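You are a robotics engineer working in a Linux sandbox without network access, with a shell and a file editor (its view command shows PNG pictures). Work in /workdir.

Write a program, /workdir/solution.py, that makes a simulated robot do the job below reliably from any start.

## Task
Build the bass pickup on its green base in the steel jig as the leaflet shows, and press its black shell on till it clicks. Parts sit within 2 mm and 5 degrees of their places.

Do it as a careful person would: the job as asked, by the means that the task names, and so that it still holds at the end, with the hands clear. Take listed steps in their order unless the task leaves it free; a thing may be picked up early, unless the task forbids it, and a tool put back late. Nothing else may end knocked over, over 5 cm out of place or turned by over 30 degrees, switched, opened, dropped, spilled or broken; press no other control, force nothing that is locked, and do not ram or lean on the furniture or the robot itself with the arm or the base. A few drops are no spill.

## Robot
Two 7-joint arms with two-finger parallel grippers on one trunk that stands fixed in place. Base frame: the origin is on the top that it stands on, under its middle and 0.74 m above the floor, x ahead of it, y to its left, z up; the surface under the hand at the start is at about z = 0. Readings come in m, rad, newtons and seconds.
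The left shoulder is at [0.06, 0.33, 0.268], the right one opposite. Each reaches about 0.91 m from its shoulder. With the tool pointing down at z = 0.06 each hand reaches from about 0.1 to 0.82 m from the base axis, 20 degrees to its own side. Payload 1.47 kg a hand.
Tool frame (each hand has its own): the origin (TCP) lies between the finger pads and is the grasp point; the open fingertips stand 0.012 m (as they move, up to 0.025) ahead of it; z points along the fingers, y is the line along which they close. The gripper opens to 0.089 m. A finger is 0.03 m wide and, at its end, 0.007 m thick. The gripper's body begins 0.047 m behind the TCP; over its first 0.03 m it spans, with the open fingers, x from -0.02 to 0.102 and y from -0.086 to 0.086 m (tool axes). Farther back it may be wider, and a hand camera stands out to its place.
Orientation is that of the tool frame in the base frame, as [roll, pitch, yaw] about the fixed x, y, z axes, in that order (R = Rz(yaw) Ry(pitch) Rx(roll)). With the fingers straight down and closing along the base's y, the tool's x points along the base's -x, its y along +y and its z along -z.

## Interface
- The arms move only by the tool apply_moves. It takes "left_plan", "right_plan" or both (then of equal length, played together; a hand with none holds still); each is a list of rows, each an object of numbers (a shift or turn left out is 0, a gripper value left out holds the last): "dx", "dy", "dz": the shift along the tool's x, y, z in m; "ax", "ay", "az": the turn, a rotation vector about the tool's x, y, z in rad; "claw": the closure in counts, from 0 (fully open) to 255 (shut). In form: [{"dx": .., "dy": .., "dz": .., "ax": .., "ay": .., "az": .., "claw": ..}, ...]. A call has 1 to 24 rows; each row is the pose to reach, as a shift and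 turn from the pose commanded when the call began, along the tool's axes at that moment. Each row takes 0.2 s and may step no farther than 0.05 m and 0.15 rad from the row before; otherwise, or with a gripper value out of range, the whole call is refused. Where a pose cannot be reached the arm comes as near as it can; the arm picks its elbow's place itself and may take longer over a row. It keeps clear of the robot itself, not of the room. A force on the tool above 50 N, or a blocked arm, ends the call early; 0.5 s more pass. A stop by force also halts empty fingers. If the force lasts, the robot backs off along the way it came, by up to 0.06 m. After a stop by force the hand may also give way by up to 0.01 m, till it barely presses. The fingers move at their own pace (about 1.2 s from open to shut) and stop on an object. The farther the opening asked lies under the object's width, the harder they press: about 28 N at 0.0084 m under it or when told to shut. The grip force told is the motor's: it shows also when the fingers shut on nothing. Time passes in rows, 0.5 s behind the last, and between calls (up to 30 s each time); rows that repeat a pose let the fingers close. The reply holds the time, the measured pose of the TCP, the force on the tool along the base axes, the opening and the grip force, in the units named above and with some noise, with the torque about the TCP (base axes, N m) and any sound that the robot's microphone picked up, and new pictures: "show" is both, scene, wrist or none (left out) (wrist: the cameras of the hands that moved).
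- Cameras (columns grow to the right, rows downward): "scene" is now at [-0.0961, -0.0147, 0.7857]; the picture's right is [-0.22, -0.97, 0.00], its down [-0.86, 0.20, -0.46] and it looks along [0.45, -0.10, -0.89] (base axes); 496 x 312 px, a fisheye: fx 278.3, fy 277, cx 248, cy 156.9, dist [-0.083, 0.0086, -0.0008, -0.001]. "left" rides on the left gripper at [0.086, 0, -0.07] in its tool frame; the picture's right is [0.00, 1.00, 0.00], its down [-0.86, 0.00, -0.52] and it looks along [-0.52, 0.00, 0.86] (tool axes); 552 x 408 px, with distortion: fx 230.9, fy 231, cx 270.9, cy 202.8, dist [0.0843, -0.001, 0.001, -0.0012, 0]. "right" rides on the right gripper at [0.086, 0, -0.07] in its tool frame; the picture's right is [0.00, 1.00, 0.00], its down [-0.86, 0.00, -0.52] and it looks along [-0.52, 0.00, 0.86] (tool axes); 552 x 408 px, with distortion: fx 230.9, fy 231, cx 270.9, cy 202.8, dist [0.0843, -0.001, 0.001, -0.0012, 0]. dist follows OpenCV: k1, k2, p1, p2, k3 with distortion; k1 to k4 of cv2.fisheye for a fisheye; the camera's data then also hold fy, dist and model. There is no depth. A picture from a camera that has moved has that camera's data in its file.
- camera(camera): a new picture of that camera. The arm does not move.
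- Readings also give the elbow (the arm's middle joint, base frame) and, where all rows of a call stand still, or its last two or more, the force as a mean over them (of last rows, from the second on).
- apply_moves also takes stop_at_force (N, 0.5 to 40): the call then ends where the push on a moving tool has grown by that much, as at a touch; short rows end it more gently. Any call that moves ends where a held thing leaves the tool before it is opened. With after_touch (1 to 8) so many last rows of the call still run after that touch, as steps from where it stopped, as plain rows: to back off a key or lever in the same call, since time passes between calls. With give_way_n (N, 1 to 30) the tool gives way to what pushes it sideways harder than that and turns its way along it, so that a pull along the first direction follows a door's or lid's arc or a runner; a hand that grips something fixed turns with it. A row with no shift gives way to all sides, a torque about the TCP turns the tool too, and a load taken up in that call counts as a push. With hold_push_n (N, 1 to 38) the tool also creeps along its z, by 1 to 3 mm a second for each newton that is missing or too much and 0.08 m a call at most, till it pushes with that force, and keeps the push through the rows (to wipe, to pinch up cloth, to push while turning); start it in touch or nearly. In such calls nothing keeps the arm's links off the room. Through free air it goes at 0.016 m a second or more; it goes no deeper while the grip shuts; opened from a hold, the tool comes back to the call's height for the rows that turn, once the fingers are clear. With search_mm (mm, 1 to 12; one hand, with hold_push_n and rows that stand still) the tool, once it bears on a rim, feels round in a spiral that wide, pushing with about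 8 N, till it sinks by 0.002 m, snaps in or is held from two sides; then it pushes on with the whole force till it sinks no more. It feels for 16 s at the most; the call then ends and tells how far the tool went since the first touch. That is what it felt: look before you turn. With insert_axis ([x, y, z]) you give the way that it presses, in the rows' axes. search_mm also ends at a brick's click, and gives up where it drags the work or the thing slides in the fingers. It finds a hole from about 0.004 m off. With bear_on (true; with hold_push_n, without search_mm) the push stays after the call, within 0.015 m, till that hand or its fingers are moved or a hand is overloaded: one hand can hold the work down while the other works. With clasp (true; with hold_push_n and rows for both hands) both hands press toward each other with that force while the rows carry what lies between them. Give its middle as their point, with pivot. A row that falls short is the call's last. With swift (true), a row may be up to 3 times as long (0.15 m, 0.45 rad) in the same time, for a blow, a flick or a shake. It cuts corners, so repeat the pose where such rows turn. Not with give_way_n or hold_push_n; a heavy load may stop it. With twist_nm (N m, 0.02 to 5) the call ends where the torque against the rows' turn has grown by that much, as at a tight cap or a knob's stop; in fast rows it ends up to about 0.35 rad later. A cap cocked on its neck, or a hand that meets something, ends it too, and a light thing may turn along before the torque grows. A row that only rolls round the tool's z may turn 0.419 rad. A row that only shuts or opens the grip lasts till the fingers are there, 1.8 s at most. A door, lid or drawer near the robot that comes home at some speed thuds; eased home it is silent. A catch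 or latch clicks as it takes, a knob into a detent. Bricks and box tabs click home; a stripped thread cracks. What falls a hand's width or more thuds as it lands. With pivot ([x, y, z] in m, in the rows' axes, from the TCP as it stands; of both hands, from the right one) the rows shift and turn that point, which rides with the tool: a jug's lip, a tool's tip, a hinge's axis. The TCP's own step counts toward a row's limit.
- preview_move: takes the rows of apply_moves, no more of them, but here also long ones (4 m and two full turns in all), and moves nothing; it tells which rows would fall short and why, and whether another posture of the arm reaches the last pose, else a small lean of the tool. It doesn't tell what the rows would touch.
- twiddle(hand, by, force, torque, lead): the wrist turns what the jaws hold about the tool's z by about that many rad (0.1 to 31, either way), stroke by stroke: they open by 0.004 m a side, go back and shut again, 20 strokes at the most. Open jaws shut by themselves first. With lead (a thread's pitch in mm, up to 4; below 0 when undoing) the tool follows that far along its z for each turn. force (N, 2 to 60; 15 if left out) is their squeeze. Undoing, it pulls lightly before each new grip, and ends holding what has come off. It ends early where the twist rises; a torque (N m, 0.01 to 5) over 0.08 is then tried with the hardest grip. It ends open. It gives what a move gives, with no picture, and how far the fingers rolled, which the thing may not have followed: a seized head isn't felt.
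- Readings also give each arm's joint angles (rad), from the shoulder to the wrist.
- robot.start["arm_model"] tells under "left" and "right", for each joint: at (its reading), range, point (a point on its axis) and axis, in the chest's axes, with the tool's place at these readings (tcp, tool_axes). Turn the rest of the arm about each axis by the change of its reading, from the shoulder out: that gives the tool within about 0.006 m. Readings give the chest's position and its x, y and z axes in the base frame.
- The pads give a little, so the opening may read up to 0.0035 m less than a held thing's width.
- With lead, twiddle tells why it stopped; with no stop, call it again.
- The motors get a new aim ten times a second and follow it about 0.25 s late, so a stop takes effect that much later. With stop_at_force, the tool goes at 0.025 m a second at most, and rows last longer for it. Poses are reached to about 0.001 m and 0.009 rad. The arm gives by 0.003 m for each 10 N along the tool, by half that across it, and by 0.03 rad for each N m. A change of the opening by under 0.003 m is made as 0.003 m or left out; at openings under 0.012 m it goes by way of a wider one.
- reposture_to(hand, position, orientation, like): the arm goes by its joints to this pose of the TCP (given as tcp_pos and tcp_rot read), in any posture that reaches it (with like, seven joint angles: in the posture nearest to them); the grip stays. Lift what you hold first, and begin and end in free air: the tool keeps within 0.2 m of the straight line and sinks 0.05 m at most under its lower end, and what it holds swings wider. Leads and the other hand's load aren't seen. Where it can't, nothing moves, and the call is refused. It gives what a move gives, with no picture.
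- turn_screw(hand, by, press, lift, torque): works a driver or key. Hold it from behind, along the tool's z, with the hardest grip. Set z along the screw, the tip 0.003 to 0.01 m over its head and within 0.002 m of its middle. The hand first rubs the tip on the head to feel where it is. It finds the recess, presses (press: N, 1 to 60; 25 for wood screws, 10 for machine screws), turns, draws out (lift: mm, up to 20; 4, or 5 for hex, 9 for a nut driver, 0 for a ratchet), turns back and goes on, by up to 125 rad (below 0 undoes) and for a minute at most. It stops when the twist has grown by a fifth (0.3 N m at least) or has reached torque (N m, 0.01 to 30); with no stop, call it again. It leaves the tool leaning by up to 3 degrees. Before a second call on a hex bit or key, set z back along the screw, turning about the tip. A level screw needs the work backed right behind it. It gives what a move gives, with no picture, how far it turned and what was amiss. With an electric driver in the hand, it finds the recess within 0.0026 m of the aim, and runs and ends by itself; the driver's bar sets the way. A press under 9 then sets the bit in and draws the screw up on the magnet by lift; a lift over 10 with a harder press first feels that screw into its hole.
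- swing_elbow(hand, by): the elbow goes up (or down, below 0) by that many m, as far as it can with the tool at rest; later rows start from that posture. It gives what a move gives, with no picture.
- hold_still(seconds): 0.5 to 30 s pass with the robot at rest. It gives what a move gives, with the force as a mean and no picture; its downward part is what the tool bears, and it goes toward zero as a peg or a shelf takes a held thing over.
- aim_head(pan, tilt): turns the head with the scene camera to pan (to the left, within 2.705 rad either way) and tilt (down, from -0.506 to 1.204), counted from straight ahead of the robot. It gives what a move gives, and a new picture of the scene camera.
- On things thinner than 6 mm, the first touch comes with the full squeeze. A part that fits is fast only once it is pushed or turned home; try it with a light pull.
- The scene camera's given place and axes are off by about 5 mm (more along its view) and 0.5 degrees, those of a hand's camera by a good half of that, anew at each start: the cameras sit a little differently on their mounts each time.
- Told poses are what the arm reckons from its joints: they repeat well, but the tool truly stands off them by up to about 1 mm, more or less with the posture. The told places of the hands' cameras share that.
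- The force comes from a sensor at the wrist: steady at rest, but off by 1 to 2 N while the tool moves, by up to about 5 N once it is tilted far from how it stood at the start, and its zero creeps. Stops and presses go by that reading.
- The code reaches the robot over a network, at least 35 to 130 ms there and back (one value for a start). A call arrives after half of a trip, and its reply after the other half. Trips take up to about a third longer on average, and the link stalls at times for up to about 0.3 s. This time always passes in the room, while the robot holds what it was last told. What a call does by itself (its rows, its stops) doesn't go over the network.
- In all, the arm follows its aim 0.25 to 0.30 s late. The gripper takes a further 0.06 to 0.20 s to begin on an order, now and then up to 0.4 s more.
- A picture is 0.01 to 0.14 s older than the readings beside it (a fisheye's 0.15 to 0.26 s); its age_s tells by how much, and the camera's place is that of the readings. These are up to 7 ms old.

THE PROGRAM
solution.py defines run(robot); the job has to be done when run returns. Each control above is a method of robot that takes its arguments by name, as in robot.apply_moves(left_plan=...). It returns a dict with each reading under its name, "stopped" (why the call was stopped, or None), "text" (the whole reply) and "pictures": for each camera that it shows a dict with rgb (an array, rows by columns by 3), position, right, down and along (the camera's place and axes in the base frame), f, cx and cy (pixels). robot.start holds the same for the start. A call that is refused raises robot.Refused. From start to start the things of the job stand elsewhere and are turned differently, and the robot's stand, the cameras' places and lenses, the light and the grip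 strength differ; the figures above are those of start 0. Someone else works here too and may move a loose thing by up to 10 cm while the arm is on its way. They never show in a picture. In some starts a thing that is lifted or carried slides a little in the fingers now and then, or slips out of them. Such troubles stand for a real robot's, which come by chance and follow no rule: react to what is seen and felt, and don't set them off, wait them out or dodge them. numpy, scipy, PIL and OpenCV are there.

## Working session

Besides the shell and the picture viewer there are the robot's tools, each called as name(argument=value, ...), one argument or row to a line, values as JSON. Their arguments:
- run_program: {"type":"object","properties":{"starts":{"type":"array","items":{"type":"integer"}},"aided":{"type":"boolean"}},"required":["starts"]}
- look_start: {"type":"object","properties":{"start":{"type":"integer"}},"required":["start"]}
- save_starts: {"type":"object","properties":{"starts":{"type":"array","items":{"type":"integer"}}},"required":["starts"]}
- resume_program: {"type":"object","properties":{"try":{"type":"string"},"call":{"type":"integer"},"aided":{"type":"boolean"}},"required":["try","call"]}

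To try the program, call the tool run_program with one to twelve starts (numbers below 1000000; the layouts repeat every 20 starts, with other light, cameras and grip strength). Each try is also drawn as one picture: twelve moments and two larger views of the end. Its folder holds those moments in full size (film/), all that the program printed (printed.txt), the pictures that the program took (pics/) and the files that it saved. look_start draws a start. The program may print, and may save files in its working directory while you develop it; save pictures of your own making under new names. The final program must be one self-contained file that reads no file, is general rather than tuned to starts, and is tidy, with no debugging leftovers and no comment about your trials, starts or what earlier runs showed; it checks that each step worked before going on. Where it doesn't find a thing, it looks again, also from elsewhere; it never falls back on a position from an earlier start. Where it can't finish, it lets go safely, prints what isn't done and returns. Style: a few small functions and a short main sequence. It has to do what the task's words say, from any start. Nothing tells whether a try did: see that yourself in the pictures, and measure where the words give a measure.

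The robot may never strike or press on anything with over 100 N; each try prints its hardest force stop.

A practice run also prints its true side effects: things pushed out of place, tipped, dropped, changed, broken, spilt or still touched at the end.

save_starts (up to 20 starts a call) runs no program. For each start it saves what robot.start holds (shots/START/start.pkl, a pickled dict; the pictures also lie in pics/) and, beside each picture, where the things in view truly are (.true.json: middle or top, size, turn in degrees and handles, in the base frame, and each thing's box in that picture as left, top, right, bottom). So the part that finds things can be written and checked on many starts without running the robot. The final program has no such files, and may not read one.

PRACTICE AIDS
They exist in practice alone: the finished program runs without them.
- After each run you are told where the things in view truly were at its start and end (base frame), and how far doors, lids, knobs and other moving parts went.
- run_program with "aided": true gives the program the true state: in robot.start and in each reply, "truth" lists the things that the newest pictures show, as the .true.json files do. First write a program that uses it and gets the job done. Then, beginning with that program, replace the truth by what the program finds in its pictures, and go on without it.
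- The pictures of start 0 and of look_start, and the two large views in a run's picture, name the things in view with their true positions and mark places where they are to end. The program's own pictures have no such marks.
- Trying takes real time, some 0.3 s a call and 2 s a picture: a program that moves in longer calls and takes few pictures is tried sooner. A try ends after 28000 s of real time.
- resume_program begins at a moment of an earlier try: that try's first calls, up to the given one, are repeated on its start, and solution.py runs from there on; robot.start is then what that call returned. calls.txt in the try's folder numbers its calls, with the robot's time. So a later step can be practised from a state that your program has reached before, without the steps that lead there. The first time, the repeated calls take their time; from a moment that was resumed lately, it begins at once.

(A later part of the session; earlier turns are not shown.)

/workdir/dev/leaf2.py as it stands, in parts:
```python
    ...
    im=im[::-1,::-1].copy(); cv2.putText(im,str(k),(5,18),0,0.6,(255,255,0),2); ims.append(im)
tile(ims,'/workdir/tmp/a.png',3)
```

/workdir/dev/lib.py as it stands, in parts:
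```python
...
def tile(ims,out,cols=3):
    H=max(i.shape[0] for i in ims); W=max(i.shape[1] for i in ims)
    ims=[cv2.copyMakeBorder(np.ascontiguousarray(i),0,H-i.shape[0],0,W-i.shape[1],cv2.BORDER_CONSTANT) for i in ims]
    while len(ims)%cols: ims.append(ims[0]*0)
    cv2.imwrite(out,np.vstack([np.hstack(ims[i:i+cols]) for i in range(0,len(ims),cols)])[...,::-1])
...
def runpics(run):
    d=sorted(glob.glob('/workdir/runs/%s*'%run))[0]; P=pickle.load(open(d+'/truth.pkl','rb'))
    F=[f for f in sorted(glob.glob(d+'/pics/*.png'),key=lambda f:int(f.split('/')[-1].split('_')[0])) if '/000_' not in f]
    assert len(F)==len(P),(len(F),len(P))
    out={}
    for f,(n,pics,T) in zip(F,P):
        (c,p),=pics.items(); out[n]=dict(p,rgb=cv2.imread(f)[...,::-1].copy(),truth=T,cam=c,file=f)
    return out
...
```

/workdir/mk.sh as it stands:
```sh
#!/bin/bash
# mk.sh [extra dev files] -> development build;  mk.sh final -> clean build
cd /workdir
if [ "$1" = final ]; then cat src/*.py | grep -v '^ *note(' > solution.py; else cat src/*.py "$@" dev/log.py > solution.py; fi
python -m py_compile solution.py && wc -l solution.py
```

```bash
cd /workdir/dev; cat > leaf.py <<'E'
from lib import *
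# leaf.py RUN... : change of both leaflets between the last early scene picture and the film's last frame
ims=[]; out=[]
for d in [d for a in sys.argv[1:] for d in sorted(glob.glob('/workdir/runs/%s*'%a))]:
    F=[f for f in sorted(glob.glob(d+'/pics/*_scene.png')) if 0<int(f.split('/')[-1].split('_')[0])<30]
    if not F: continue
    first=cv2.imread(F[-1])[...,::-1]; last=cv2.resize(cv2.imread(sorted(glob.glob(d+'/film/*.png'))[11])[...,::-1],first.shape[1::-1])
    g=lambda im:cv2.cvtColor(np.ascontiguousarray(im),cv2.COLOR_RGB2GRAY)
    a,b=g(first),g(last); im=np.dstack([a,b,b])[:200,:400].copy(); cv2.putText(im,d.split('/')[-1],(5,190),0,0.5,(255,255,0),2); ims.append(im)
tile(ims,'/workdir/tmp/a.png',4)
E
cd ..; ./mk.sh
```

```text
1550 solution.py
```

run_program(
  starts=[37,23,59,27,36,30,43,57,58,45,48,55],
  aided=true,
)

```text
start 37: the program ran to its end; ended at 955 s after 559 calls; force stops 0; side effects: none; picture: runs/032_start37/film.png
truly, at the start (base frame, m): ferrite bar middle [0.227, 0.26, 0.018], turned -106.0 degrees; keeper bar middle [0.28, 0.245, 0.018], turned -106.0 degrees; keeper bar middle [0.333, 0.23, 0.018], turned -106.0 degrees; pickup coil middle [0.516, -0.213, 0.006], turned 4.0 degrees; pickup coil middle [0.139, -0.206, 0.006], turned -163.0 degrees; pole piece middle [0.386, 0.127, 0.008], turned 168.0 degrees; pole piece middle [0.211, -0.043, 0.008], turned -144.0 degrees; pole piece middle [0.292, -0.09, 0.008], turned 18.0 degrees; pole piece middle [0.325, -0.189, 0.008], turned 13.0 degrees; pole piece middle [0.205, 0.066, 0.008], turned -123.0 degrees; pole piece middle [0.423, 0.077, 0.008], turned 116.0 degrees; pickup shell middle [0.477, -0.298, 0.011], turned 159.0 degrees;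 leaflet middle [0.574, 0.036, 0.133], turned -90.0 degrees; pickup base middle [0.291, 0.04, 0.023], turned -90.0 degrees; pole stand middle [0.416, -0.16, 0.006], turned -90.0 degrees; ribbed board middle [0.28, 0.245, 0.007], turned -106.0 degrees
truly, at the end (base frame, m): ferrite bar middle [0.292, 0.041, 0.018], turned -90.0 degrees; keeper bar middle [0.304, 0.041, 0.018], turned -90.0 degrees; keeper bar middle [0.28, 0.041, 0.018], turned 90.0 degrees; pickup coil middle [0.28, 0.04, 0.028], turned 90.0 degrees; pole piece middle [0.304, 0.031, 0.03], turned -53.0 degrees; pole piece middle [0.304, 0.069, 0.03], turned -46.0 degrees; pole piece middle [0.28, 0.05, 0.03], turned -34.0 degrees; pole piece middle [0.28, 0.031, 0.03], turned 46.0 degrees; pickup shell middle [0.292, 0.041, 0.026], turned 90.0 degrees; scrap tray middle [0.366, 0.46, 0.014], turned -90.0 degrees; pole stand middle [0.416, -0.16, 0.006], turned -90.0 degrees; rusty plate middle [0.366, 0.85, 0.019], turned 0.0 degrees
calls 559 pics 139 cpu 73

start 23: the program ran to its end; ended at 900 s after 560 calls; force stops 0; side effects: none; picture: runs/032_start23/film.png
truly, at the start (base frame, m): ferrite bar middle [0.195, 0.208, 0.018], turned -112.0 degrees; keeper bar middle [0.247, 0.187, 0.018], turned -112.0 degrees; keeper bar middle [0.298, 0.167, 0.018], turned -112.0 degrees; pickup coil middle [0.096, -0.152, 0.006], turned -82.0 degrees; pickup coil middle [0.342, 0.04, 0.006], turned -132.0 degrees; pole piece middle [0.269, -0.205, 0.008], turned 137.0 degrees; pole piece middle [0.34, -0.107, 0.008], turned 85.0 degrees; pole piece middle [0.334, -0.056, 0.008], turned -114.0 degrees; pole piece middle [0.527, -0.186, 0.008], turned -15.0 degrees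; pole piece middle [0.434, -0.223, 0.008], turned -159.0 degrees; pole piece middle [0.435, -0.356, 0.008], turned 177.0 degrees; pole piece middle [0.531, -0.258, 0.008], turned -1.0 degrees; pickup shell middle [0.259, -0.294, 0.011], turned -108.0 degrees; leaflet middle [0.563, 0.056, 0.133], turned -95.0 degrees; pole stand middle [0.366, -0.21, 0.006], turned -90.0 degrees; pickup base middle [0.241, -0.01, 0.023], turned -90.0 degrees
truly, at the end (base frame, m): pickup shell middle [0.241, -0.01, 0.026], turned -91.0 degrees; dome knob middle [0.316, 0.558, 0.053], turned -90.0 degrees; chrome plate middle [0.316, 0.61, 0.035], turned -90.0 degrees; rusty plate middle [0.316, 0.8, 0.019], turned 0.0 degrees; scrap tray middle [0.316, 0.41, 0.014], turned -90.0 degrees; plate rest middle [0.316, 0.8, 0.009], turned -90.0 degrees; pole stand middle [0.366, -0.21, 0.006], turned -90.0 degrees; leaflet middle [0.59, 0.61, 0.133], turned -90.0 degrees
the coil is no longer under the hand
calls 560 pics 146 cpu 95

start 59: the program ran to its end; ended at 1136 s after 661 calls; force stops 0; side effects: none; picture: runs/032_start59/film.png
truly, at the start (base frame, m): ferrite bar middle [0.096, 0.157, 0.018], turned -86.0 degrees; keeper bar middle [0.151, 0.161, 0.018], turned -86.0 degrees; keeper bar middle [0.205, 0.164, 0.018], turned -86.0 degrees; pickup coil middle [0.205, -0.288, 0.006], turned -161.0 degrees; pickup coil middle [0.093, 0.048, 0.006], turned -61.0 degrees; pole piece middle [0.381, -0.145, 0.008], turned 33.0 degrees; pole piece middle [0.387, -0.335, 0.008], turned -126.0 degrees; pole piece middle [0.326, -0.109, 0.008], turned -37.0 degrees; pole piece middle [0.271, -0.092, 0.008], turned 29.0 degrees; pole piece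 middle [0.378, -0.039, 0.008], turned -1.0 degrees; pickup shell middle [0.33, 0.124, 0.011], turned 29.0 degrees; leaflet middle [0.53, -0.042, 0.133], turned -90.0 degrees; pole stand middle [0.316, -0.21, 0.006], turned -90.0 degrees; pickup base middle [0.191, -0.01, 0.023], turned -90.0 degrees
truly, at the end (base frame, m): pickup coil middle [0.179, -0.009, 0.028], turned -90.0 degrees; pickup coil middle [0.203, -0.009, 0.028], turned -90.0 degrees; pole piece middle [0.203, -0.019, 0.03], turned -16.0 degrees; pole piece middle [0.179, 0.0, 0.03], turned -148.0 degrees; pole piece middle [0.179, -0.019, 0.03], turned 118.0 degrees; pole piece middle [0.203, 0.0, 0.03], turned 82.0 degrees; pickup shell middle [0.191, -0.009, 0.026], turned 91.0 degrees; scrap tray middle [0.266, 0.41, 0.014], turned -90.0 degrees; leaflet middle [0.539, 0.61, 0.133], turned -90.0 degrees; pole stand middle [0.316, -0.21, 0.006], turned -90.0 degrees; leaflet middle [0.53, -0.042, 0.133], turned -90.0 degrees
the keeper bar is not in the fingers
the keeper bar is not in the fingers
the pole piece is no longer under the hand
calls 653 pics 172 cpu 125

start 27: the program ran to its end; ended at 1425 s after 916 calls; force stops 0; side effects: none; picture: runs/032_start27/film.png
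truly, at the start (base frame, m): ferrite bar middle [0.262, 0.15, 0.018], turned -82.0 degrees; keeper bar middle [0.316, 0.158, 0.018], turned -82.0 degrees; keeper bar middle [0.371, 0.165, 0.018], turned -82.0 degrees; pickup coil middle [0.438, -0.078, 0.006], turned -7.0 degrees; pickup coil middle [0.413, 0.046, 0.006], turned 14.0 degrees; pole piece middle [0.482, -0.182, 0.008], turned -103.0 degrees; pole piece middle [0.484, 0.067, 0.008], turned 116.0 degrees; pole piece middle [0.367, -0.049, 0.008], turned -31.0 degrees; pole piece middle [0.322, -0.268, 0.008], turned -11.0 degrees; ribbed board middle [0.316, 0.158, 0.007], turned -82.0 degrees; leaflet middle [0.619, -0.031, 0.133], turned -88.0 degrees; pole stand middle [0.416, -0.21, 0.006], turned -90.0 degrees; pickup base middle [0.291, -0.01, 0.023], turned -90.0 degrees; scrap tray middle [0.366, 0.41, 0.014], turned -90.0 degrees
truly, at the end (base frame, m): pickup shell middle [0.291, -0.009, 0.026], turned 90.0 degrees; chrome plate middle [0.366, 0.61, 0.035], turned -90.0 degrees; rusty plate middle [0.366, 0.8, 0.019], turned 0.0 degrees; pole stand middle [0.416, -0.21, 0.006], turned -90.0 degrees; scrap tray middle [0.366, 0.41, 0.014], turned -90.0 degrees; plate rest middle [0.366, 0.8, 0.009], turned -90.0 degrees
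the coil is no longer under the hand
the pole piece is not in the fingers
the fingers met something beside the lying pole piece
the pole piece is not in the fingers
the pole piece does not come to lie straight
the pole piece is not in the fingers
calls 896 pics 223 cpu 141

start 36: the program ran to its end; ended at 915 s after 567 calls; force stops 0; side effects: none; picture: runs/032_start36/film.png
truly, at the start (base frame, m): ferrite bar middle [0.213, 0.258, 0.018], turned -72.0 degrees; keeper bar middle [0.265, 0.275, 0.018], turned -72.0 degrees; keeper bar middle [0.317, 0.292, 0.018], turned -72.0 degrees; pickup coil middle [0.165, -0.049, 0.006], turned 124.0 degrees; pickup coil middle [0.274, -0.132, 0.006], turned -73.0 degrees; pole piece middle [0.476, -0.073, 0.008], turned 180.0 degrees; pole piece middle [0.398, 0.014, 0.008], turned 155.0 degrees; pole piece middle [0.306, 0.149, 0.008], turned 167.0 degrees; pole piece middle [0.268, 0.15, 0.008], turned 104.0 degrees; pickup shell middle [0.459, -0.001, 0.011], turned 76.0 degrees; ribbed board middle [0.265, 0.275, 0.007], turned -72.0 degrees; pole stand middle [0.416, -0.16, 0.006], turned -90.0 degrees; leaflet middle [0.619, -0.029, 0.133], turned -87.0 degrees; scrap tray middle [0.366, 0.46, 0.014], turned -90.0 degrees; pickup base middle [0.291, 0.04, 0.023], turned -90.0 degrees
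truly, at the end (base frame, m): pickup coil middle [0.279, 0.041, 0.028], turned -90.0 degrees; pickup coil middle [0.303, 0.04, 0.028], turned -90.0 degrees; pole piece middle [0.279, 0.013, 0.03], turned 164.0 degrees; pole piece middle [0.303, 0.05, 0.03], turned -112.0 degrees; pole piece middle [0.303, 0.031, 0.03], turned -147.0 degrees; pole piece middle [0.279, 0.031, 0.03], turned 173.0 degrees; pole piece middle [0.303, 0.069, 0.03], turned 104.0 degrees; pole piece middle [0.303, 0.012, 0.03], turned -74.0 degrees; pickup shell middle [0.291, 0.04, 0.026], turned 90.0 degrees; scrap tray middle [0.366, 0.46, 0.014], turned -90.0 degrees; pole stand middle [0.416, -0.16, 0.006], turned -90.0 degrees; rusty plate middle [0.366, 0.85, 0.019], turned 0.0 degrees; ribbed board middle [0.265, 0.275, 0.007], turned -72.0 degrees
the coil is not in the fingers
calls 567 pics 151 cpu 90

start 30: the program ran to its end; ended at 953 s after 542 calls; force stops 0; side effects: none; picture: runs/032_start30/film.png
truly, at the start (base frame, m): ferrite bar middle [0.294, 0.215, 0.018], turned -73.0 degrees; keeper bar middle [0.346, 0.231, 0.018], turned -73.0 degrees; keeper bar middle [0.399, 0.247, 0.018], turned -73.0 degrees; pickup coil middle [0.409, 0.021, 0.006], turned 157.0 degrees; pickup coil middle [0.163, -0.08, 0.006], turned -91.0 degrees; pole piece middle [0.508, -0.222, 0.008], turned -161.0 degrees; pole piece middle [0.304, -0.07, 0.008], turned -103.0 degrees; pole piece middle [0.205, 0.151, 0.008], turned 88.0 degrees; pole piece middle [0.212, -0.101, 0.008], turned -138.0 degrees; pole piece middle [0.478, -0.211, 0.008], turned -74.0 degrees; pole piece middle [0.373, -0.042, 0.008], turned -18.0 degrees; pole piece middle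 [0.514, -0.177, 0.008], turned 29.0 degrees; pickup shell middle [0.163, 0.03, 0.011], turned 106.0 degrees; pole stand middle [0.416, -0.16, 0.006], turned -90.0 degrees; ribbed board middle [0.346, 0.231, 0.007], turned -73.0 degrees; pickup base middle [0.291, 0.04, 0.023], turned -90.0 degrees
truly, at the end (base frame, m): pickup coil middle [0.279, 0.04, 0.028], turned 90.0 degrees; pickup coil middle [0.303, 0.04, 0.028], turned 90.0 degrees; pole piece middle [0.279, 0.069, 0.03], turned -22.0 degrees; pole piece middle [0.303, 0.012, 0.03], turned 57.0 degrees; pole piece middle [0.279, 0.05, 0.03], turned -15.0 degrees; pole piece middle [0.303, 0.05, 0.03], turned -165.0 degrees; pole piece middle [0.279, 0.031, 0.03], turned 45.0 degrees; pickup shell middle [0.291, 0.041, 0.026], turned 90.0 degrees; scrap tray middle [0.366, 0.46, 0.014], turned -90.0 degrees; pole stand middle [0.416, -0.16, 0.006], turned -90.0 degrees; rusty plate middle [0.366, 0.85, 0.019], turned 0.0 degrees; plate rest middle [0.366, 0.85, 0.009], turned -90.0 degrees
calls 542 pics 135 cpu 76

start 43: the program ran to its end; ended at 977 s after 573 calls; force stops 0; side effects: none; picture: runs/032_start43/film.png
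truly, at the start (base frame, m): ferrite bar middle [0.195, 0.208, 0.018], turned -112.0 degrees; keeper bar middle [0.247, 0.187, 0.018], turned -112.0 degrees; keeper bar middle [0.298, 0.167, 0.018], turned -112.0 degrees; pickup coil middle [0.096, -0.152, 0.006], turned -82.0 degrees; pickup coil middle [0.342, 0.04, 0.006], turned -132.0 degrees; pole piece middle [0.34, -0.107, 0.008], turned 85.0 degrees; pole piece middle [0.334, -0.056, 0.008], turned -114.0 degrees; pole piece middle [0.527, -0.186, 0.008], turned -15.0 degrees; pole piece middle [0.434, -0.223, 0.008], turned -159.0 degrees; pole piece middle [0.435, -0.356, 0.008], turned 177.0 degrees; pole piece middle [0.531, -0.258, 0.008], turned -1.0 degrees; pickup shell middle [0.259, -0.294, 0.011], turned -108.0 degrees; leaflet middle [0.563, 0.056, 0.133], turned -95.0 degrees; pickup base middle [0.241, -0.01, 0.023], turned -90.0 degrees; pole stand middle [0.366, -0.21, 0.006], turned -90.0 degrees; ribbed board middle [0.247, 0.187, 0.007], turned -112.0 degrees
truly, at the end (base frame, m): pickup shell middle [0.241, -0.01, 0.026], turned 91.0 degrees; dome knob middle [0.316, 0.558, 0.053], turned -90.0 degrees; chrome plate middle [0.316, 0.61, 0.035], turned -90.0 degrees; rusty plate middle [0.316, 0.8, 0.019], turned 0.0 degrees; scrap tray middle [0.316, 0.41, 0.014], turned -90.0 degrees; plate rest middle [0.316, 0.8, 0.009], turned -90.0 degrees; pole stand middle [0.366, -0.21, 0.006], turned -90.0 degrees; leaflet middle [0.59, 0.61, 0.133], turned -90.0 degrees
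the pole piece is no longer at [ 0.253 -0.12   0.   ]
the fingers missed the shell
calls 573 pics 144 cpu 96

start 57: the program ran to its end; ended at 964 s after 575 calls; force stops 0; side effects: none; picture: runs/032_start57/film.png
truly, at the start (base frame, m): ferrite bar middle [0.227, 0.26, 0.018], turned -106.0 degrees; keeper bar middle [0.28, 0.245, 0.018], turned -106.0 degrees; keeper bar middle [0.333, 0.23, 0.018], turned -106.0 degrees; pickup coil middle [0.516, -0.213, 0.006], turned 4.0 degrees; pickup coil middle [0.139, -0.206, 0.006], turned -163.0 degrees; pole piece middle [0.386, 0.127, 0.008], turned 168.0 degrees; pole piece middle [0.292, -0.09, 0.008], turned 18.0 degrees; pole piece middle [0.326, -0.189, 0.008], turned 13.0 degrees; pole piece middle [0.423, 0.077, 0.008], turned 116.0 degrees; pickup shell middle [0.478, -0.297, 0.011], turned 159.0 degrees; leaflet middle [0.574, 0.036, 0.133], turned -90.0 degrees; pole stand middle [0.416, -0.16, 0.006], turned -90.0 degrees; pickup base middle [0.291, 0.04, 0.023], turned -90.0 degrees; ribbed board middle [0.28, 0.245, 0.007], turned -106.0 degrees; scrap tray middle [0.366, 0.46, 0.014], turned -90.0 degrees
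truly, at the end (base frame, m): pickup shell middle [0.291, 0.041, 0.026], turned 90.0 degrees; scrap tray middle [0.366, 0.46, 0.014], turned -90.0 degrees; pole stand middle [0.416, -0.16, 0.006], turned -90.0 degrees; rusty plate middle [0.366, 0.85, 0.019], turned 0.0 degrees; plate rest middle [0.366, 0.85, 0.009], turned -90.0 degrees
the keeper bar is not in the fingers
calls 575 pics 146 cpu 80

start 58: the program ran to its end; ended at 894 s after 539 calls; force stops 0; side effects: none; picture: runs/032_start58/film.png
truly, at the start (base frame, m): ferrite bar middle [0.296, 0.235, 0.018], turned -121.0 degrees; keeper bar middle [0.343, 0.206, 0.018], turned -121.0 degrees; keeper bar middle [0.39, 0.178, 0.018], turned -121.0 degrees; pickup coil middle [0.367, -0.34, 0.006], turned 138.0 degrees; pickup coil middle [0.341, -0.202, 0.006], turned -106.0 degrees; pole piece middle [0.286, -0.206, 0.008], turned 90.0 degrees; pole piece middle [0.496, -0.209, 0.008], turned -1.0 degrees; pole piece middle [0.272, -0.15, 0.008], turned -141.0 degrees; pole piece middle [0.416, -0.057, 0.008], turned 140.0 degrees; pole piece middle [0.49, -0.182, 0.008], turned -88.0 degrees; pole piece middle [0.412, -0.086, 0.008], turned -20.0 degrees; pickup shell middle [0.421, 0.018, 0.011], turned 28.0 degrees; leaflet middle [0.618, 0.025, 0.133], turned -92.0 degrees; pole stand middle [0.416, -0.21, 0.006], turned -90.0 degrees; pickup base middle [0.291, -0.01, 0.023], turned -90.0 degrees; ribbed board middle [0.343, 0.206, 0.007], turned -121.0 degrees
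truly, at the end (base frame, m): keeper bar middle [0.28, -0.009, 0.018], turned 90.0 degrees; keeper bar middle [0.304, -0.009, 0.018], turned 90.0 degrees; pickup coil middle [0.28, -0.01, 0.028], turned 90.0 degrees; pickup coil middle [0.303, -0.009, 0.028], turned -90.0 degrees; pole piece middle [0.279, 0.019, 0.03], turned 132.0 degrees; pickup shell middle [0.291, -0.01, 0.026], turned -90.0 degrees; rusty plate middle [0.366, 0.8, 0.019], turned 0.0 degrees; pole stand middle [0.416, -0.21, 0.006], turned -90.0 degrees; scrap tray middle [0.366, 0.41, 0.014], turned -90.0 degrees; plate rest middle [0.366, 0.8, 0.009], turned -90.0 degrees
calls 539 pics 138 cpu 80

start 45: the program ran to its end; ended at 962 s after 588 calls; force stops 0; side effects: none; picture: runs/032_start45/film.png
truly, at the start (base frame, m): ferrite bar middle [0.176, 0.283, 0.018], turned -119.0 degrees; keeper bar middle [0.224, 0.256, 0.018], turned -119.0 degrees; keeper bar middle [0.272, 0.229, 0.018], turned -119.0 degrees; pickup coil middle [0.102, -0.046, 0.006], turned 59.0 degrees; pickup coil middle [0.249, -0.177, 0.006], turned 15.0 degrees; pole piece middle [0.338, -0.019, 0.008], turned -127.0 degrees; pole piece middle [0.346, -0.266, 0.008], turned 49.0 degrees; pickup shell middle [0.385, 0.076, 0.011], turned 136.0 degrees; leaflet middle [0.567, 0.012, 0.133], turned -89.0 degrees; scrap tray middle [0.316, 0.46, 0.014], turned -90.0 degrees; pole stand middle [0.366, -0.16, 0.006], turned -90.0 degrees; leaflet middle [0.589, 0.66, 0.133], turned -90.0 degrees; pickup base middle [0.241, 0.04, 0.023], turned -90.0 degrees; ribbed board middle [0.224, 0.256, 0.007], turned -119.0 degrees
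truly, at the end (base frame, m): pickup shell middle [0.241, 0.041, 0.026], turned 89.0 degrees; dome knob middle [0.316, 0.608, 0.053], turned -90.0 degrees; chrome plate middle [0.316, 0.66, 0.035], turned -90.0 degrees; scrap tray middle [0.316, 0.46, 0.014], turned -90.0 degrees; rusty plate middle [0.316, 0.85, 0.019], turned 0.0 degrees; plate rest middle [0.316, 0.85, 0.009], turned -90.0 degrees; pole stand middle [0.366, -0.16, 0.006], turned -90.0 degrees; leaflet middle [0.589, 0.66, 0.133], turned -90.0 degrees
the coil is no longer under the hand
calls 578 pics 152 cpu 89

start 48: the program ran to its end; ended at 854 s after 536 calls; force stops 0; side effects: none; picture: runs/032_start48/film.png
truly, at the start (base frame, m): ferrite bar middle [0.241, 0.278, 0.018], turned -117.0 degrees; keeper bar middle [0.29, 0.254, 0.018], turned -117.0 degrees; keeper bar middle [0.339, 0.229, 0.018], turned -117.0 degrees; pickup coil middle [0.136, -0.002, 0.006], turned -85.0 degrees; pickup coil middle [0.264, -0.21, 0.006], turned -165.0 degrees; pole piece middle [0.356, -0.092, 0.008], turned 33.0 degrees; pole piece middle [0.33, -0.126, 0.008], turned -52.0 degrees; pole piece middle [0.351, -0.243, 0.008], turned -10.0 degrees; pole piece middle [0.481, -0.172, 0.008], turned 105.0 degrees; pole piece middle [0.486, -0.247, 0.008], turned -95.0 degrees; pickup shell middle [0.439, -0.007, 0.011], turned -30.0 degrees; pole stand middle [0.416, -0.16, 0.006], turned -90.0 degrees; leaflet middle [0.621, 0.103, 0.133], turned -87.0 degrees; ribbed board middle [0.29, 0.254, 0.007], turned -117.0 degrees; pickup base middle [0.291, 0.04, 0.023], turned -90.0 degrees; scrap tray middle [0.366, 0.46, 0.014], turned -90.0 degrees
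truly, at the end (base frame, m): keeper bar middle [0.28, 0.041, 0.018], turned 90.0 degrees; pickup coil middle [0.303, 0.04, 0.028], turned -90.0 degrees; pole piece middle [0.279, 0.031, 0.03], turned 122.0 degrees; pole piece middle [0.303, 0.05, 0.03], turned -39.0 degrees; pickup shell middle [0.291, 0.04, 0.026], turned -90.0 degrees; scrap tray middle [0.366, 0.46, 0.014], turned -90.0 degrees; pole stand middle [0.416, -0.16, 0.006], turned -90.0 degrees; rusty plate middle [0.366, 0.85, 0.019], turned 0.0 degrees; plate rest middle [0.366, 0.85, 0.009], turned -90.0 degrees
calls 536 pics 140 cpu 57

start 55: the program ran to its end; ended at 1102 s after 655 calls; force stops 0; side effects: none; picture: runs/032_start55/film.png
truly, at the start (base frame, m): ferrite bar middle [0.231, 0.186, 0.018], turned -95.0 degrees; keeper bar middle [0.285, 0.181, 0.018], turned -95.0 degrees; keeper bar middle [0.34, 0.175, 0.018], turned -95.0 degrees; pickup coil middle [0.211, -0.182, 0.006], turned 87.0 degrees; pickup coil middle [0.394, -0.361, 0.006], turned 163.0 degrees; pole piece middle [0.37, 0.019, 0.008], turned -133.0 degrees; pole piece middle [0.324, -0.099, 0.008], turned -56.0 degrees; pole piece middle [0.422, 0.06, 0.008], turned 180.0 degrees; pole piece middle [0.321, -0.318, 0.008], turned -167.0 degrees; pole piece middle [0.379, -0.069, 0.008], turned 115.0 degrees; pole piece middle [0.274, -0.28, 0.008], turned 176.0 degrees; pole piece middle [0.333, -0.019, 0.008], turned -47.0 degrees; pole piece middle [0.41, -0.07, 0.008], turned 26.0 degrees; pickup shell middle [0.116, -0.009, 0.011], turned -96.0 degrees; leaflet middle [0.561, 0.026, 0.133], turned -96.0 degrees; pole stand middle [0.366, -0.21, 0.006], turned -90.0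 degrees
truly, at the end (base frame, m): pickup coil middle [0.253, -0.009, 0.028], turned -90.0 degrees; pickup coil middle [0.23, -0.01, 0.028], turned -90.0 degrees; pole piece middle [0.23, -0.038, 0.03], turned -165.0 degrees; pole piece middle [0.253, -0.038, 0.03], turned 37.0 degrees; pole piece middle [0.23, 0.019, 0.03], turned 88.0 degrees; pole piece middle [0.253, 0.019, 0.03], turned 106.0 degrees; pickup shell middle [0.241, -0.009, 0.026], turned -89.0 degrees; scrap tray middle [0.316, 0.41, 0.014], turned -90.0 degrees; pole stand middle [0.366, -0.21, 0.006], turned -90.0 degrees; leaflet middle [0.589, 0.61, 0.133], turned -90.0 degrees
the keeper bar is not in the fingers
the shell is not in the fingers
calls 642 pics 161 cpu 95
```

```bash
cd /workdir; sed -i 's/^\(.*\)$/\1/' dev/sum.py; python dev/sum.py 032 150 30 | grep -v REFUSED; cd dev; python leaf.py 032
```

```text
032_start23 | 0:v1.0 t0.4 | 1:in+2.2 S13.9 v1.0 t0.2 | 2:v1.0 t0.4 | 3:v0.0 v1.0 t0.3 | 4:v1.0 t0.5 
   5:v1.0 t-0.0 | 6:v1.0 t0.2 | 7:v0.9 t0.0 | 8:v0.9 t-0.1 | 9:LOAD0.24 v1.0 t0.1 | 10:LOAD0.26 v1.0 t0.1 | 11:LOAD0.24 v1.0 t0.5 | 12:v1.0 t0.4 | 13:in+17.8 S15.3 v0.8 t1.7 t1.7 t-0.6* t0.4*
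   [3] 163 !! the coil is no longer under the hand
032_start27 | 0:in+2.7 S14.8 v1.0 t-0.2 | 1:v1.0 t-0.2 | 2:v1.0 t-0.5 | 3:v1.0 t-0.2 | 4:v0.0 v1.0 t-0.2 
   5:in+7.5 S24.1 v1.0 t-0.3 | 6:in+7.0 S24.7 v0.8 t-0.1 | 7:in+8.9 S23.9 v0.9 t-0.2 | 8:in+6.9 S24.5 v0.8 t-0.0 | 9:LOAD0.15 v0.9 t-0.2 | 10:LOAD0.21 v0.9 t-0.2 | 11:v1.0 t-0.1 | 12:v0.0 v0.0 v0.0 v0.0 v0.0 v0.0 LOAD0.36 v0.9 t0.1 | 13:v0.8 t1.3 t1.3 t-0.1* t0.0*
   [4] 199 !! the coil is no longer under the hand
   [12] 482   opening 0.00 <353.2 -19.6 85.5|-179.9 -0.3 -115.1> stopped (left hand): the held thing left
   [12] 482 !! the pole piece is not in the fingers
   [12] 495   stray lying pole piece <340.9 -41.8 6.7|-0.0 45.4 3.0> 0.22 TRUE [11.8 -0.7 1.1] yaw -38 tilt 90
   [12] 509   put <160.0 -84.3 0.0|0.0 0.0 3.1> [0.4 -0.2 4.7] [0.9 0.5 1.1] 17.20
   [12] 536   put <160.0 -84.3 0.0|0.0 0.0 6.8> [0.9 -0.5 0.1] [0.4 0.1 1.7] 9.20
   [12] 559   put <160.0 90.7 0.0|0.0 0.0 -41.3> [0.9 0.1 0.2] [0.7 0.4 1.1] 9.20
   [12] 577   put <160.0 140.7 0.0|0.0 0.0 -174.6> [0.4 -0.0 0.1] [0.4 0.0 1.4] 9.20
   [12] 592 !! the fingers met something beside the lying pole piece
   [12] 629   put <160.0 90.7 0.0|0.0 0.0 -86.6> [0.4 -0.3 0.6] [-0.6 0.3 0.9] 9.20
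   [12] 645   opening 0.00 <191.9 54.2 95.7|179.9 0.3 169.7> stopped (left hand): the held thing left
   [12] 645 !! the pole piece is not in the fingers
   [12] 688   put <160.0 -109.3 0.0|0.0 0.0 6.0> [0.5 0.7 -0.3] [-0.2 0.8 1.0] 9.20
   [12] 706   put <160.0 -9.3 0.0|0.0 0.0 48.8> [0.4 -0.3 0.2] [-0.2 0.7 0.8] 9.20
   [12] 724   put <160.0 15.7 0.0|0.0 0.0 50.9> [0.3 -0.1 -0.2] [-0.2 0.2 0.9] 9.20
   [12] 742   put <185.0 -9.3 0.0|0.0 0.0 141.5> [0.3 -0.5 0.1] [-0.3 0.4 1.5] 9.20
032_start30 | 0:in+2.1 S14.4 v1.0 t-0.4 | 1:in+2.3 S14.4 v1.0 t-0.4 | 2:v1.0 t-0.6 | 3:v1.0 t-0.4 | 4:v1.0 t-0.3 
   5:v1.0 t-0.5 | 6:v1.0 t-0.7 | 7:v0.9 t-0.4 | 8:v0.9 t-0.5 | 9:v0.9 t-0.8 | 10:in+1.9 S24.4 v0.9 t-0.8 | 11:in+8.0 S24.1 v1.0 t-0.7 | 12:v0.9 t-0.9 | 13:v0.8 t1.1 t0.7 t-0.1* t-0.4*
032_start36 | 0:v1.0 t-0.3 | 1:in+2.8 S14.8 v1.0 t-0.1 | 2:v1.0 t-0.1 | 3:v1.0 t-0.2 | 4:v0.1 v1.0 t-0.1 
   5:v1.0 t-0.2 | 6:v1.0 t0.0 | 7:v0.9 t0.0 | 8:v0.8 t-0.1 | 9:LOAD0.31 v1.0 t-0.1 | 10:LOAD0.29 in+9.7 S23.9 v0.9 t-0.0 | 11:v0.9 t-0.4 | 12:v1.0 t-0.1 | 13:v0.8 t1.4 t1.5 t0.1* t0.3*
   [4] 198   opening 0.00 <275.8 -131.2 81.4|-179.9 0.1 106.6> stopped in row 6 (right hand): the held 
   [4] 198 !! the coil is not in the fingers
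032_start37 | 0:in+1.5 S14.0 v1.0 t0.0 | 1:in+3.4 S15.5 v1.0 t-0.1 | 2:LOAD0.38 v1.0 t2.0 v1.0 t0.2 | 3:v1.0 t0.0 | 4:v1.0 t0.1 
   5:v1.0 t-0.1 | 6:v1.0 t0.3 | 7:v0.9 t0.1 | 8:in+2.7 S25.5 v0.8 t0.3 | 9:v1.0 t0.0 | 10:LOAD0.19 in+10.5 S23.8 v1.0 t-0.1 | 11:LOAD0.34 v1.0 t0.1 | 12:v1.0 t0.1 | 13:v0.8 t1.5 t1.6 t0.5* t0.1*
   [2] 140   put <160.0 139.5 0.0|0.0 0.0 74.6> [-0.5 0.0 -0.0] [0.0 0.4 0.7] 10.70
032_start43 | 0:in+2.8 S14.2 v1.0 t-0.0 | 1:in+2.1 S14.2 v1.0 t0.3 | 2:v1.0 t1.9 v1.0 t0.2 | 3:v1.0 t0.1 | 4:v1.0 t0.2 
   5:v1.0 t-0.0 | 6:v0.9 t-0.2 | 7:v0.9 t0.1 | 8:in+8.4 S24.0 v0.9 t0.4 | 9:LOAD0.33 v0.9 t0.1 | 10:in+8.9 S24.2 v0.9 t0.0 | 11:in+10.0 S23.5 v1.0 t0.0 | 12:LOAD0.34 v1.0 t0.2 | 13:in+17.1 S8.9 v0.9 t4.1* v0.8 t0.2* t0.4* t0.1* t0.5*
   [12] 466 !! the pole piece is no longer at [ 0.253 -0.12   0.   ]
   [13] 535   stray shell <241.7 -13.7 30.9|-0.0 -0.2 -90.1> 0.61 TRUE [-3.8 -8.7 -15.9] yaw 3 tilt 3
   [13] 543 !! the fingers missed the shell
032_start45 | 0:v1.0 t0.5 | 1:in+2.2 S14.4 v1.0 t0.0 | 2:v1.0 t2.4 v1.0 t0.0 | 3:v1.0 t0.2 | 4:v0.1 v1.0 t0.0 
   5:v1.0 t-0.3 | 6:v1.0 t-0.1 | 7:in+2.8 S25.3 v0.9 t-0.4 | 8:v0.9 t-0.3 | 9:LOAD0.16 v1.0 t-0.3 | 10:LOAD0.19 v1.0 t-0.1 | 11:LOAD0.38 v1.0 t-0.2 | 12:in+9.5 S24.4 v0.9 t-0.3 | 13:in+17.9 S16.0 v0.8 t1.1 t1.1 t-0.1* t-0.2*
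   [2] 139   put <360.0 314.7 0.0|0.0 0.0 -74.9> [-0.1 0.3 0.1] [1.6 -0.1 -1.2] 10.90
   [4] 227 !! the coil is no longer under the hand
032_start48 | 0:v1.0 t-0.2 | 1:v1.0 t0.1 | 2:v1.0 t1.8 v1.0 t-0.3 | 3:v1.0 t-0.0 | 4:v1.0 t-0.1 
   5:v1.0 t-0.1 | 6:v1.0 t-0.3 | 7:v0.9 t-0.3 | 8:v0.9 t-0.2 | 9:in+8.3 S24.8 v1.0 t-0.2 | 10:in+7.7 S25.2 v0.9 t-0.5 | 11:v0.9 t-0.6 | 12:in+9.2 S23.8 v1.0 t-0.4 | 13:v0.8 t0.9 t1.0 t0.0* t-0.1*
032_start55 | 0:v1.0 t-0.0 | 1:v0.1 in+3.0 S14.1 v1.0 t0.0 | 2:v1.0 t1.2 v1.0 t-0.0 | 3:in+2.4 S23.4 v1.0 t0.0 | 4:v1.0 t0.3 
   5:v1.0 t-0.1 | 6:v1.0 t0.0 | 7:v0.9 t-0.2 | 8:v0.9 t-0.1 | 9:v1.0 t-0.1 | 10:v1.0 t-0.1 | 11:v1.0 t-0.4 | 12:v0.9 t-0.3 | 13:v0.0 in+16.7 S14.5 v0.8 t1.6 t1.4 t0.7* t0.1*
   [1] 104   opening 0.00 <338.2 176.7 78.7|180.0 -0.1 84.4> stopped in row 4 (left hand): the held t
   [1] 104 !! the keeper bar is not in the fingers
   [1] 138   put <385.0 263.9 0.0|0.0 0.0 -96.1> [-0.1 -0.4 0.0] [0.0 -0.7 1.4] 8.60
   [13] 576   opening 33.50 <118.6 27.3 86.1|-179.9 -28.7 -96.6> stopped in row 6 (left hand): the held t
   [13] 576 !! the shell is not in the fingers
032_start57 | 0:in+1.9 S14.8 v1.0 t0.2 | 1:v0.9 t2.4 v0.9 t0.1 | 2:v1.0 t0.2 | 3:v1.0 t0.6 | 4:v1.0 t0.2 
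   5:v1.0 t0.1 | 6:v1.0 t-0.3 | 7:v0.9 t-0.5 | 8:v0.9 t-0.1 | 9:LOAD0.38 v0.9 t-0.2 | 10:v0.9 t-0.3 | 11:v1.0 t-0.5 | 12:v1.0 t-0.2 | 13:in+18.0 S15.7 v0.8 t1.5 t1.5 t0.3* t0.2*
   [1] 109   opening 0.00 <301.7 41.6 60.8|179.9 0.5 -90.3> stopped in row 5 (left hand): the held t
   [1] 109 !! the keeper bar is not in the fingers
   [2] 154   put <160.0 140.4 0.0|0.0 0.0 75.2> [-0.3 0.3 -0.3] [-0.2 0.6 0.0] 10.70
032_start58 | 0:v1.0 t0.1 | 1:v1.0 t-0.3 | 2:v1.0 t-0.0 | 3:v1.0 t-0.1 | 4:v1.0 t-0.3 
   5:in+7.9 S23.6 v0.9 t-0.3 | 6:v1.0 t-0.3 | 7:v0.9 t-0.3 | 8:in+2.7 S24.4 v0.8 t-0.4 | 9:LOAD0.14 v1.0 t-0.0 | 10:LOAD0.38 v0.9 t-0.2 | 11:LOAD0.30 in+9.0 S24.0 v1.0 t-0.4 | 12:v1.0 t-0.1 | 13:v0.8 t1.3 t1.5 t0.4* t0.2*
032_start59 | 0:v0.1 in+1.8 S15.4 v1.0 t0.4 | 1:v0.1 in+2.4 S14.5 v1.0 t0.3 | 2:LOAD0.39 v1.0 t2.4 v1.0 t0.7 | 3:v1.0 t0.6 | 4:in+6.1 S27.4 v1.0 t0.4 
   5:v1.0 t0.4 | 6:v0.1 v1.0 t0.2 | 7:v0.9 t0.4 | 8:in+10.7 S26.3 v0.9 t0.5 | 9:LOAD0.36 v0.9 t0.5 | 10:LOAD0.32 in+10.6 S25.2 v0.9 t0.7 | 11:v1.0 t0.7 | 12:v1.0 t0.8 v1.0 t0.7 | 13:in+2.2 S15.5 v0.9 t2.1 t2.2 t1.3* t0.8*
   [0] 72   opening 0.00 <192.0 67.2 85.9|-179.7 0.1 13.8> stopped (right hand): the held thing lef
   [0] 72 !! the keeper bar is not in the fingers
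   [0] 83   stray keeper bar <193.3 80.6 -0.1|0.0 -0.8 -176.1> 0.50 TRUE [-1.6 1.7 0.2] yaw -1 tilt 0
   [1] 137   put <310.0 240.3 0.0|0.0 0.0 -177.1> [0.2 0.3 -0.2] [0.2 -0.1 0.8] 65.90
   [1] 153   opening 0.00 <309.4 239.5 78.4|179.9 0.0 -177.4> stopped in row 6 (right hand): the held 
   [1] 153 !! the keeper bar is not in the fingers
   [1] 164   stray keeper bar <194.2 79.6 -0.4|0.0 -0.6 -176.6> 0.55 TRUE [19.5 87.6 15.2] yaw 87 tilt 0
   [6] 353 !! the pole piece is no longer under the hand
   [6] 365   stray pole piece <154.0 -87.5 10.0|0.0 0.0 113.7> 0.14 TRUE [87.5 -65.7 12.0] yaw 24 tilt 0
```

View /workdir/tmp/a.png

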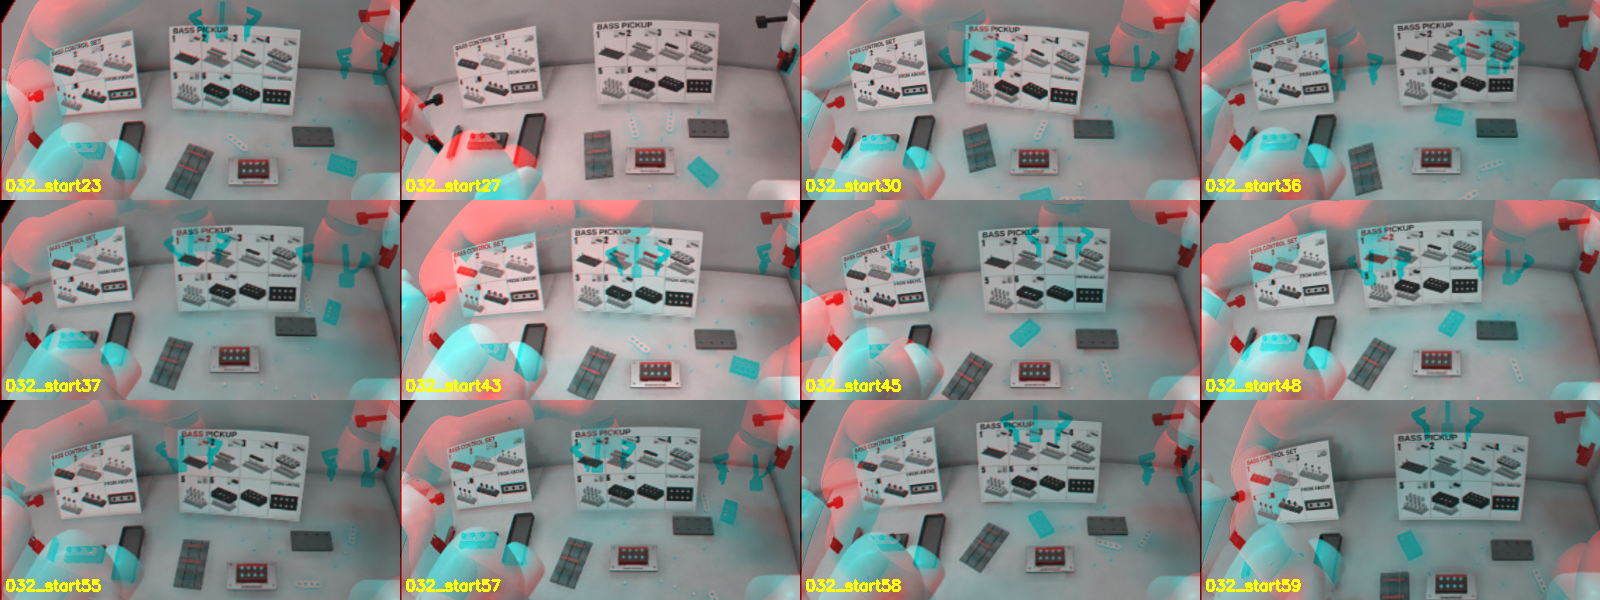

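```bash
cd /workdir; awk '$1>=505' runs/032_start43/log.txt | grep -v REFUSED| cut -c1-190; echo; awk '$1>=482' runs/032_start27/log.txt | grep -v REFUSED | grep -E 'pick|put|!!|lost|down|fit' | cut -c1-150 | head -90
```

```text
506 pick shell right <259.5 -293.1 0.0|0.0 0.0 72.0> 0.88 180.00 0 0.00 0.25
511   fit <259.6 -292.8 -0.9|0.0 0.0 72.6> 0.90 1 TRUE [-1.3 0.2 0.9] yaw -1 tilt 0
514   down [0.5 -0.1 0.5] [0.6 0.3 -1.1] False
518   load <-0.2 -0.2 -0.1|0.0 0.4 -0.1> 0.69 TRUE [-0.0 1.0 0.9] yaw -0 tilt 0
518   base <0.8 -0.7 -0.2|0.0 0.0 0.3> 0.24 TRUE [-0.4 -0.2 11.8] yaw -1 tilt 0
520   miss [0.1 0.3 0.0] TRUE [-0.1 1.4 26.3] yaw -1 tilt 0
521   in 31.63 14.50 [0.1 0.6 0.6] True
522   HEARD apply_moves heard: snap
522   search 8.87 [-6.6 -1.7] [1.5 3.8 -1.5] 
531   shows 13 0.88 TRUE [-0.0 8.3 0.3] yaw 2 tilt 3
534   touch 4.08 4 True
535   stray shell <241.7 -13.7 30.9|-0.0 -0.2 -90.1> 0.61 TRUE [-3.8 -8.7 -15.9] yaw 3 tilt 3
535 pick shell right <241.7 -13.7 30.9|-0.0 -0.2 -90.1> 0.61 0.00 0 0.00 0
542   down [-0.2 -0.5 -1.5] [0.0 0.3 -0.7] False
543 !! the fingers missed the shell
548   lost [([0.241, -0.01, 0.026], 0.015, 91.0, 0)]
555   shows 13 0.79 TRUE [-0.1 0.3 0.3] yaw 0 tilt 0
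558   touch 0.17 4 True
559   base <0.2 -0.1 -0.2|0.0 0.0 0.2> 0.08
562   touch 0.37 4 True
566   touch 0.07 24 True
570   touch 0.47 4 True

482 !! the pole piece is not in the fingers
486   lost [([0.35, -0.042, 0.005], -0.001, 145.0, 90)]
495 pick lying pole piece right <340.9 -41.8 6.7|-0.0 45.4 3.0> 0.22 0.00 0 9.00 0
502   down [0.9 -0.1 5.0] [0.7 -0.5 1.7] True
509   put <160.0 -84.3 0.0|0.0 0.0 3.1> [0.4 -0.2 4.7] [0.9 0.5 1.1] 17.20
523 pick lying pole piece right <166.0 -94.8 0.0|0.0 0.0 141.0> 0.74 180.00 0 0 0
528   fit <166.0 -95.4 -0.0|-0.0 0.0 141.7> 0.27 1 TRUE [-0.4 0.5 -2.0] yaw -90 tilt 90
531   down [0.9 -0.1 2.2] [0.7 -0.2 1.9] True
536   put <160.0 -84.3 0.0|0.0 0.0 6.8> [0.9 -0.5 0.1] [0.4 0.1 1.7] 9.20
541 pick lying pole piece right <159.5 -83.3 0.0|0.0 0.0 3.0> 0.64 0.00 0 0 1.20
545 pick lying pole piece right <159.5 -83.3 0.0|0.0 0.0 3.0> 0.64 0.00 0 0 0
551   fit <160.5 -82.2 -0.0|-0.0 -0.0 3.7> 0.38 1 TRUE [-0.6 -1.8 -1.0] yaw -87 tilt 90
554   down [0.8 0.0 2.2] [0.9 0.4 1.5] True
559   put <160.0 90.7 0.0|0.0 0.0 -41.3> [0.9 0.1 0.2] [0.7 0.4 1.1] 9.20
564 pick lying pole piece right <161.0 90.2 0.0|0.0 0.0 141.0> 0.74 180.00 0 0 1.20
565 pick lying pole piece right <161.0 90.2 0.0|0.0 0.0 141.0> 0.74 0.00 0 0 0
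569   fit <161.2 89.7 0.0|-0.0 -0.0 140.4> 0.24 1 TRUE [-0.3 0.7 -1.0] yaw 89 tilt 90
572   down [-0.2 0.2 2.4] [0.8 0.2 1.4] True
577   put <160.0 140.7 0.0|0.0 0.0 -174.6> [0.4 -0.0 0.1] [0.4 0.0 1.4] 9.20
582 pick lying pole piece right <161.0 141.7 0.0|0.0 0.0 9.0> 0.53 0.00 0 0 1.20
583 pick lying pole piece right <161.0 141.7 0.0|0.0 0.0 9.0> 0.53 180.00 0 0 1.20
589   fit <160.9 141.6 -0.0|-0.0 -0.0 9.0> 0.40 1 TRUE [-0.1 -1.6 -1.0] yaw 87 tilt 90
592   down [-0.4 0.4 15.3] [1.2 0.2 0.6] True
592 !! the fingers met something beside the lying pole piece
597   lost [([0.161, 0.14, 0.005], -0.001, 96.0, 90)]
612 pick lying pole piece left <159.7 140.8 0.0|0.0 0.0 3.0> 0.67 0.00 0 0 1.20
618   fit <159.6 141.3 -0.0|-0.0 0.0 3.3> 0.46 1 TRUE [1.4 -1.4 -1.0] yaw -87 tilt 90
621   down [0.7 0.1 1.7] [-0.1 0.9 0.6] True
629   put <160.0 90.7 0.0|0.0 0.0 -86.6> [0.4 -0.3 0.6] [-0.6 0.3 0.9] 9.20
634 pick pole piece left <159.5 91.7 0.0|0.0 0.0 0.0> 0.73 135.00 0 0 0
639   fit <159.7 91.5 -0.1|-0.0 0.0 -0.0> 0.51 1 TRUE [1.3 -1.5 0.1] yaw 81 tilt 0
642   down [-0.5 -0.0 -0.0] [-0.2 0.5 0.3] False
645 !! the pole piece is not in the fingers
649   lost [([0.186, 0.068, 0.005], -0.002, 145.0, 90)]
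675 pick lying pole piece left <184.4 69.2 0.0|0.0 0.0 51.0> 0.69 0.00 0 0 0
680   fit <185.1 69.4 -0.0|0.0 0.0 50.9> 0.30 1 TRUE [-0.5 -1.6 -2.0] yaw -86 tilt 90
683   down [-0.3 -0.2 1.3] [-0.4 0.4 0.8] True
688   put <160.0 -109.3 0.0|0.0 0.0 6.0> [0.5 0.7 -0.3] [-0.2 0.8 1.0] 9.20
693 pick lying pole piece left <159.5 -106.8 0.0|0.0 0.0 3.0> 0.73 0.00 0 0 1.20
694 pick lying pole piece left <159.5 -106.8 0.0|0.0 0.0 3.0> 0.73 0.00 0 0 0
698   fit <159.9 -106.3 -0.0|0.0 -0.0 3.8> 0.39 1 TRUE [-0.0 -1.7 -2.0] yaw -88 tilt 90
701   down [0.2 -0.4 1.6] [-0.6 1.8 3.4] False
706   put <160.0 -9.3 0.0|0.0 0.0 48.8> [0.4 -0.3 0.2] [-0.2 0.7 0.8] 9.20
711 pick lying pole piece left <161.0 -8.3 0.0|0.0 0.0 51.0> 0.56 0.00 0 0 1.20
712 pick lying pole piece left <161.0 -8.3 0.0|0.0 0.0 51.0> 0.56 0.00 0 0 0
716   fit <161.2 -9.0 0.0|-0.0 0.0 51.2> 0.33 1 TRUE [-0.9 -0.5 -2.0] yaw 88 tilt 90
719   down [-0.2 -0.7 1.6] [-0.5 0.7 1.0] True
724   put <160.0 15.7 0.0|0.0 0.0 50.9> [0.3 -0.1 -0.2] [-0.2 0.2 0.9] 9.20
729 pick lying pole piece left <159.5 15.2 0.0|0.0 0.0 51.0> 0.58 0.00 0 0 1.20
730 pick lying pole piece left <159.5 15.2 0.0|0.0 0.0 51.0> 0.58 0.00 0 0 0
734   fit <160.9 15.2 -0.0|0.0 -0.0 51.4> 0.23 1 TRUE [-0.7 0.6 -2.0] yaw 90 tilt 90
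737   down [0.2 -0.3 1.5] [-0.4 0.4 0.6] True
742   put <185.0 -9.3 0.0|0.0 0.0 141.5> [0.3 -0.5 0.1] [-0.3 0.4 1.5] 9.20
747 pick lying pole piece left <186.0 -9.8 0.0|0.0 0.0 141.0> 0.70 180.00 0 0 1.20
749 pick lying pole piece left <186.0 -9.8 0.0|0.0 0.0 141.0> 0.70 180.00 0 0 0
754   fit <185.9 -9.3 0.0|0.0 -0.0 141.5> 0.44 1 TRUE [-1.1 1.2 -2.0] yaw -90 tilt 90
757   down [-0.1 -0.3 1.7] [-0.3 0.6 1.0] True
762   put <310.0 -334.3 0.0|0.0 0.0 -38.4> [0.1 -0.5 0.0] [-0.2 0.7 1.1] 9.20
764 !! the pole piece does not come to lie straight
768   lost [([0.311, -0.336, 0.005], -0.002, -128.0, 90)]
782 pick lying pole piece right <312.7 -335.8 0.0|0.0 0.0 141.0> 0.67 0.00 0 0 1.20
798   fit <312.2 -335.9 -0.0|0.0 0.0 140.8> 0.44 1 TRUE [0.9 0.8 -2.0] yaw -89 tilt 90
801   down [0.7 -0.1 2.0] [1.0 0.3 1.7] True
805 !! the pole piece is not in the fingers
809   lost [([0.344, -0.301, 0.008], 0.0, -140.0, 180)]
820 pick pole piece right <344.4 -300.9 0.0|0.0 0.0 0.0> 0.80 0.00 0 0 0
825   fit <345.3 -301.1 0.0|0.0 0.0 0.0> 0.86 1 TRUE [-1.3 0.1 -0.0] yaw 40 tilt 180
828   down [0.2 -0.2 -0.4] [1.5 0.2 0.8] False
853 pick shell right <251.5 -174.3 0.0|0.0 0.0 42.0> 0.92 0.00 0 0.00 0
858   fit <251.0 -174.3 -0.4|-0.0 -0.0 42.3> 0.95 1 TRUE [0.2 0.2 0.4] yaw -0 tilt 0
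861   down [-0.1 0.1 0.4] [0.9 0.1 0.8] False
```

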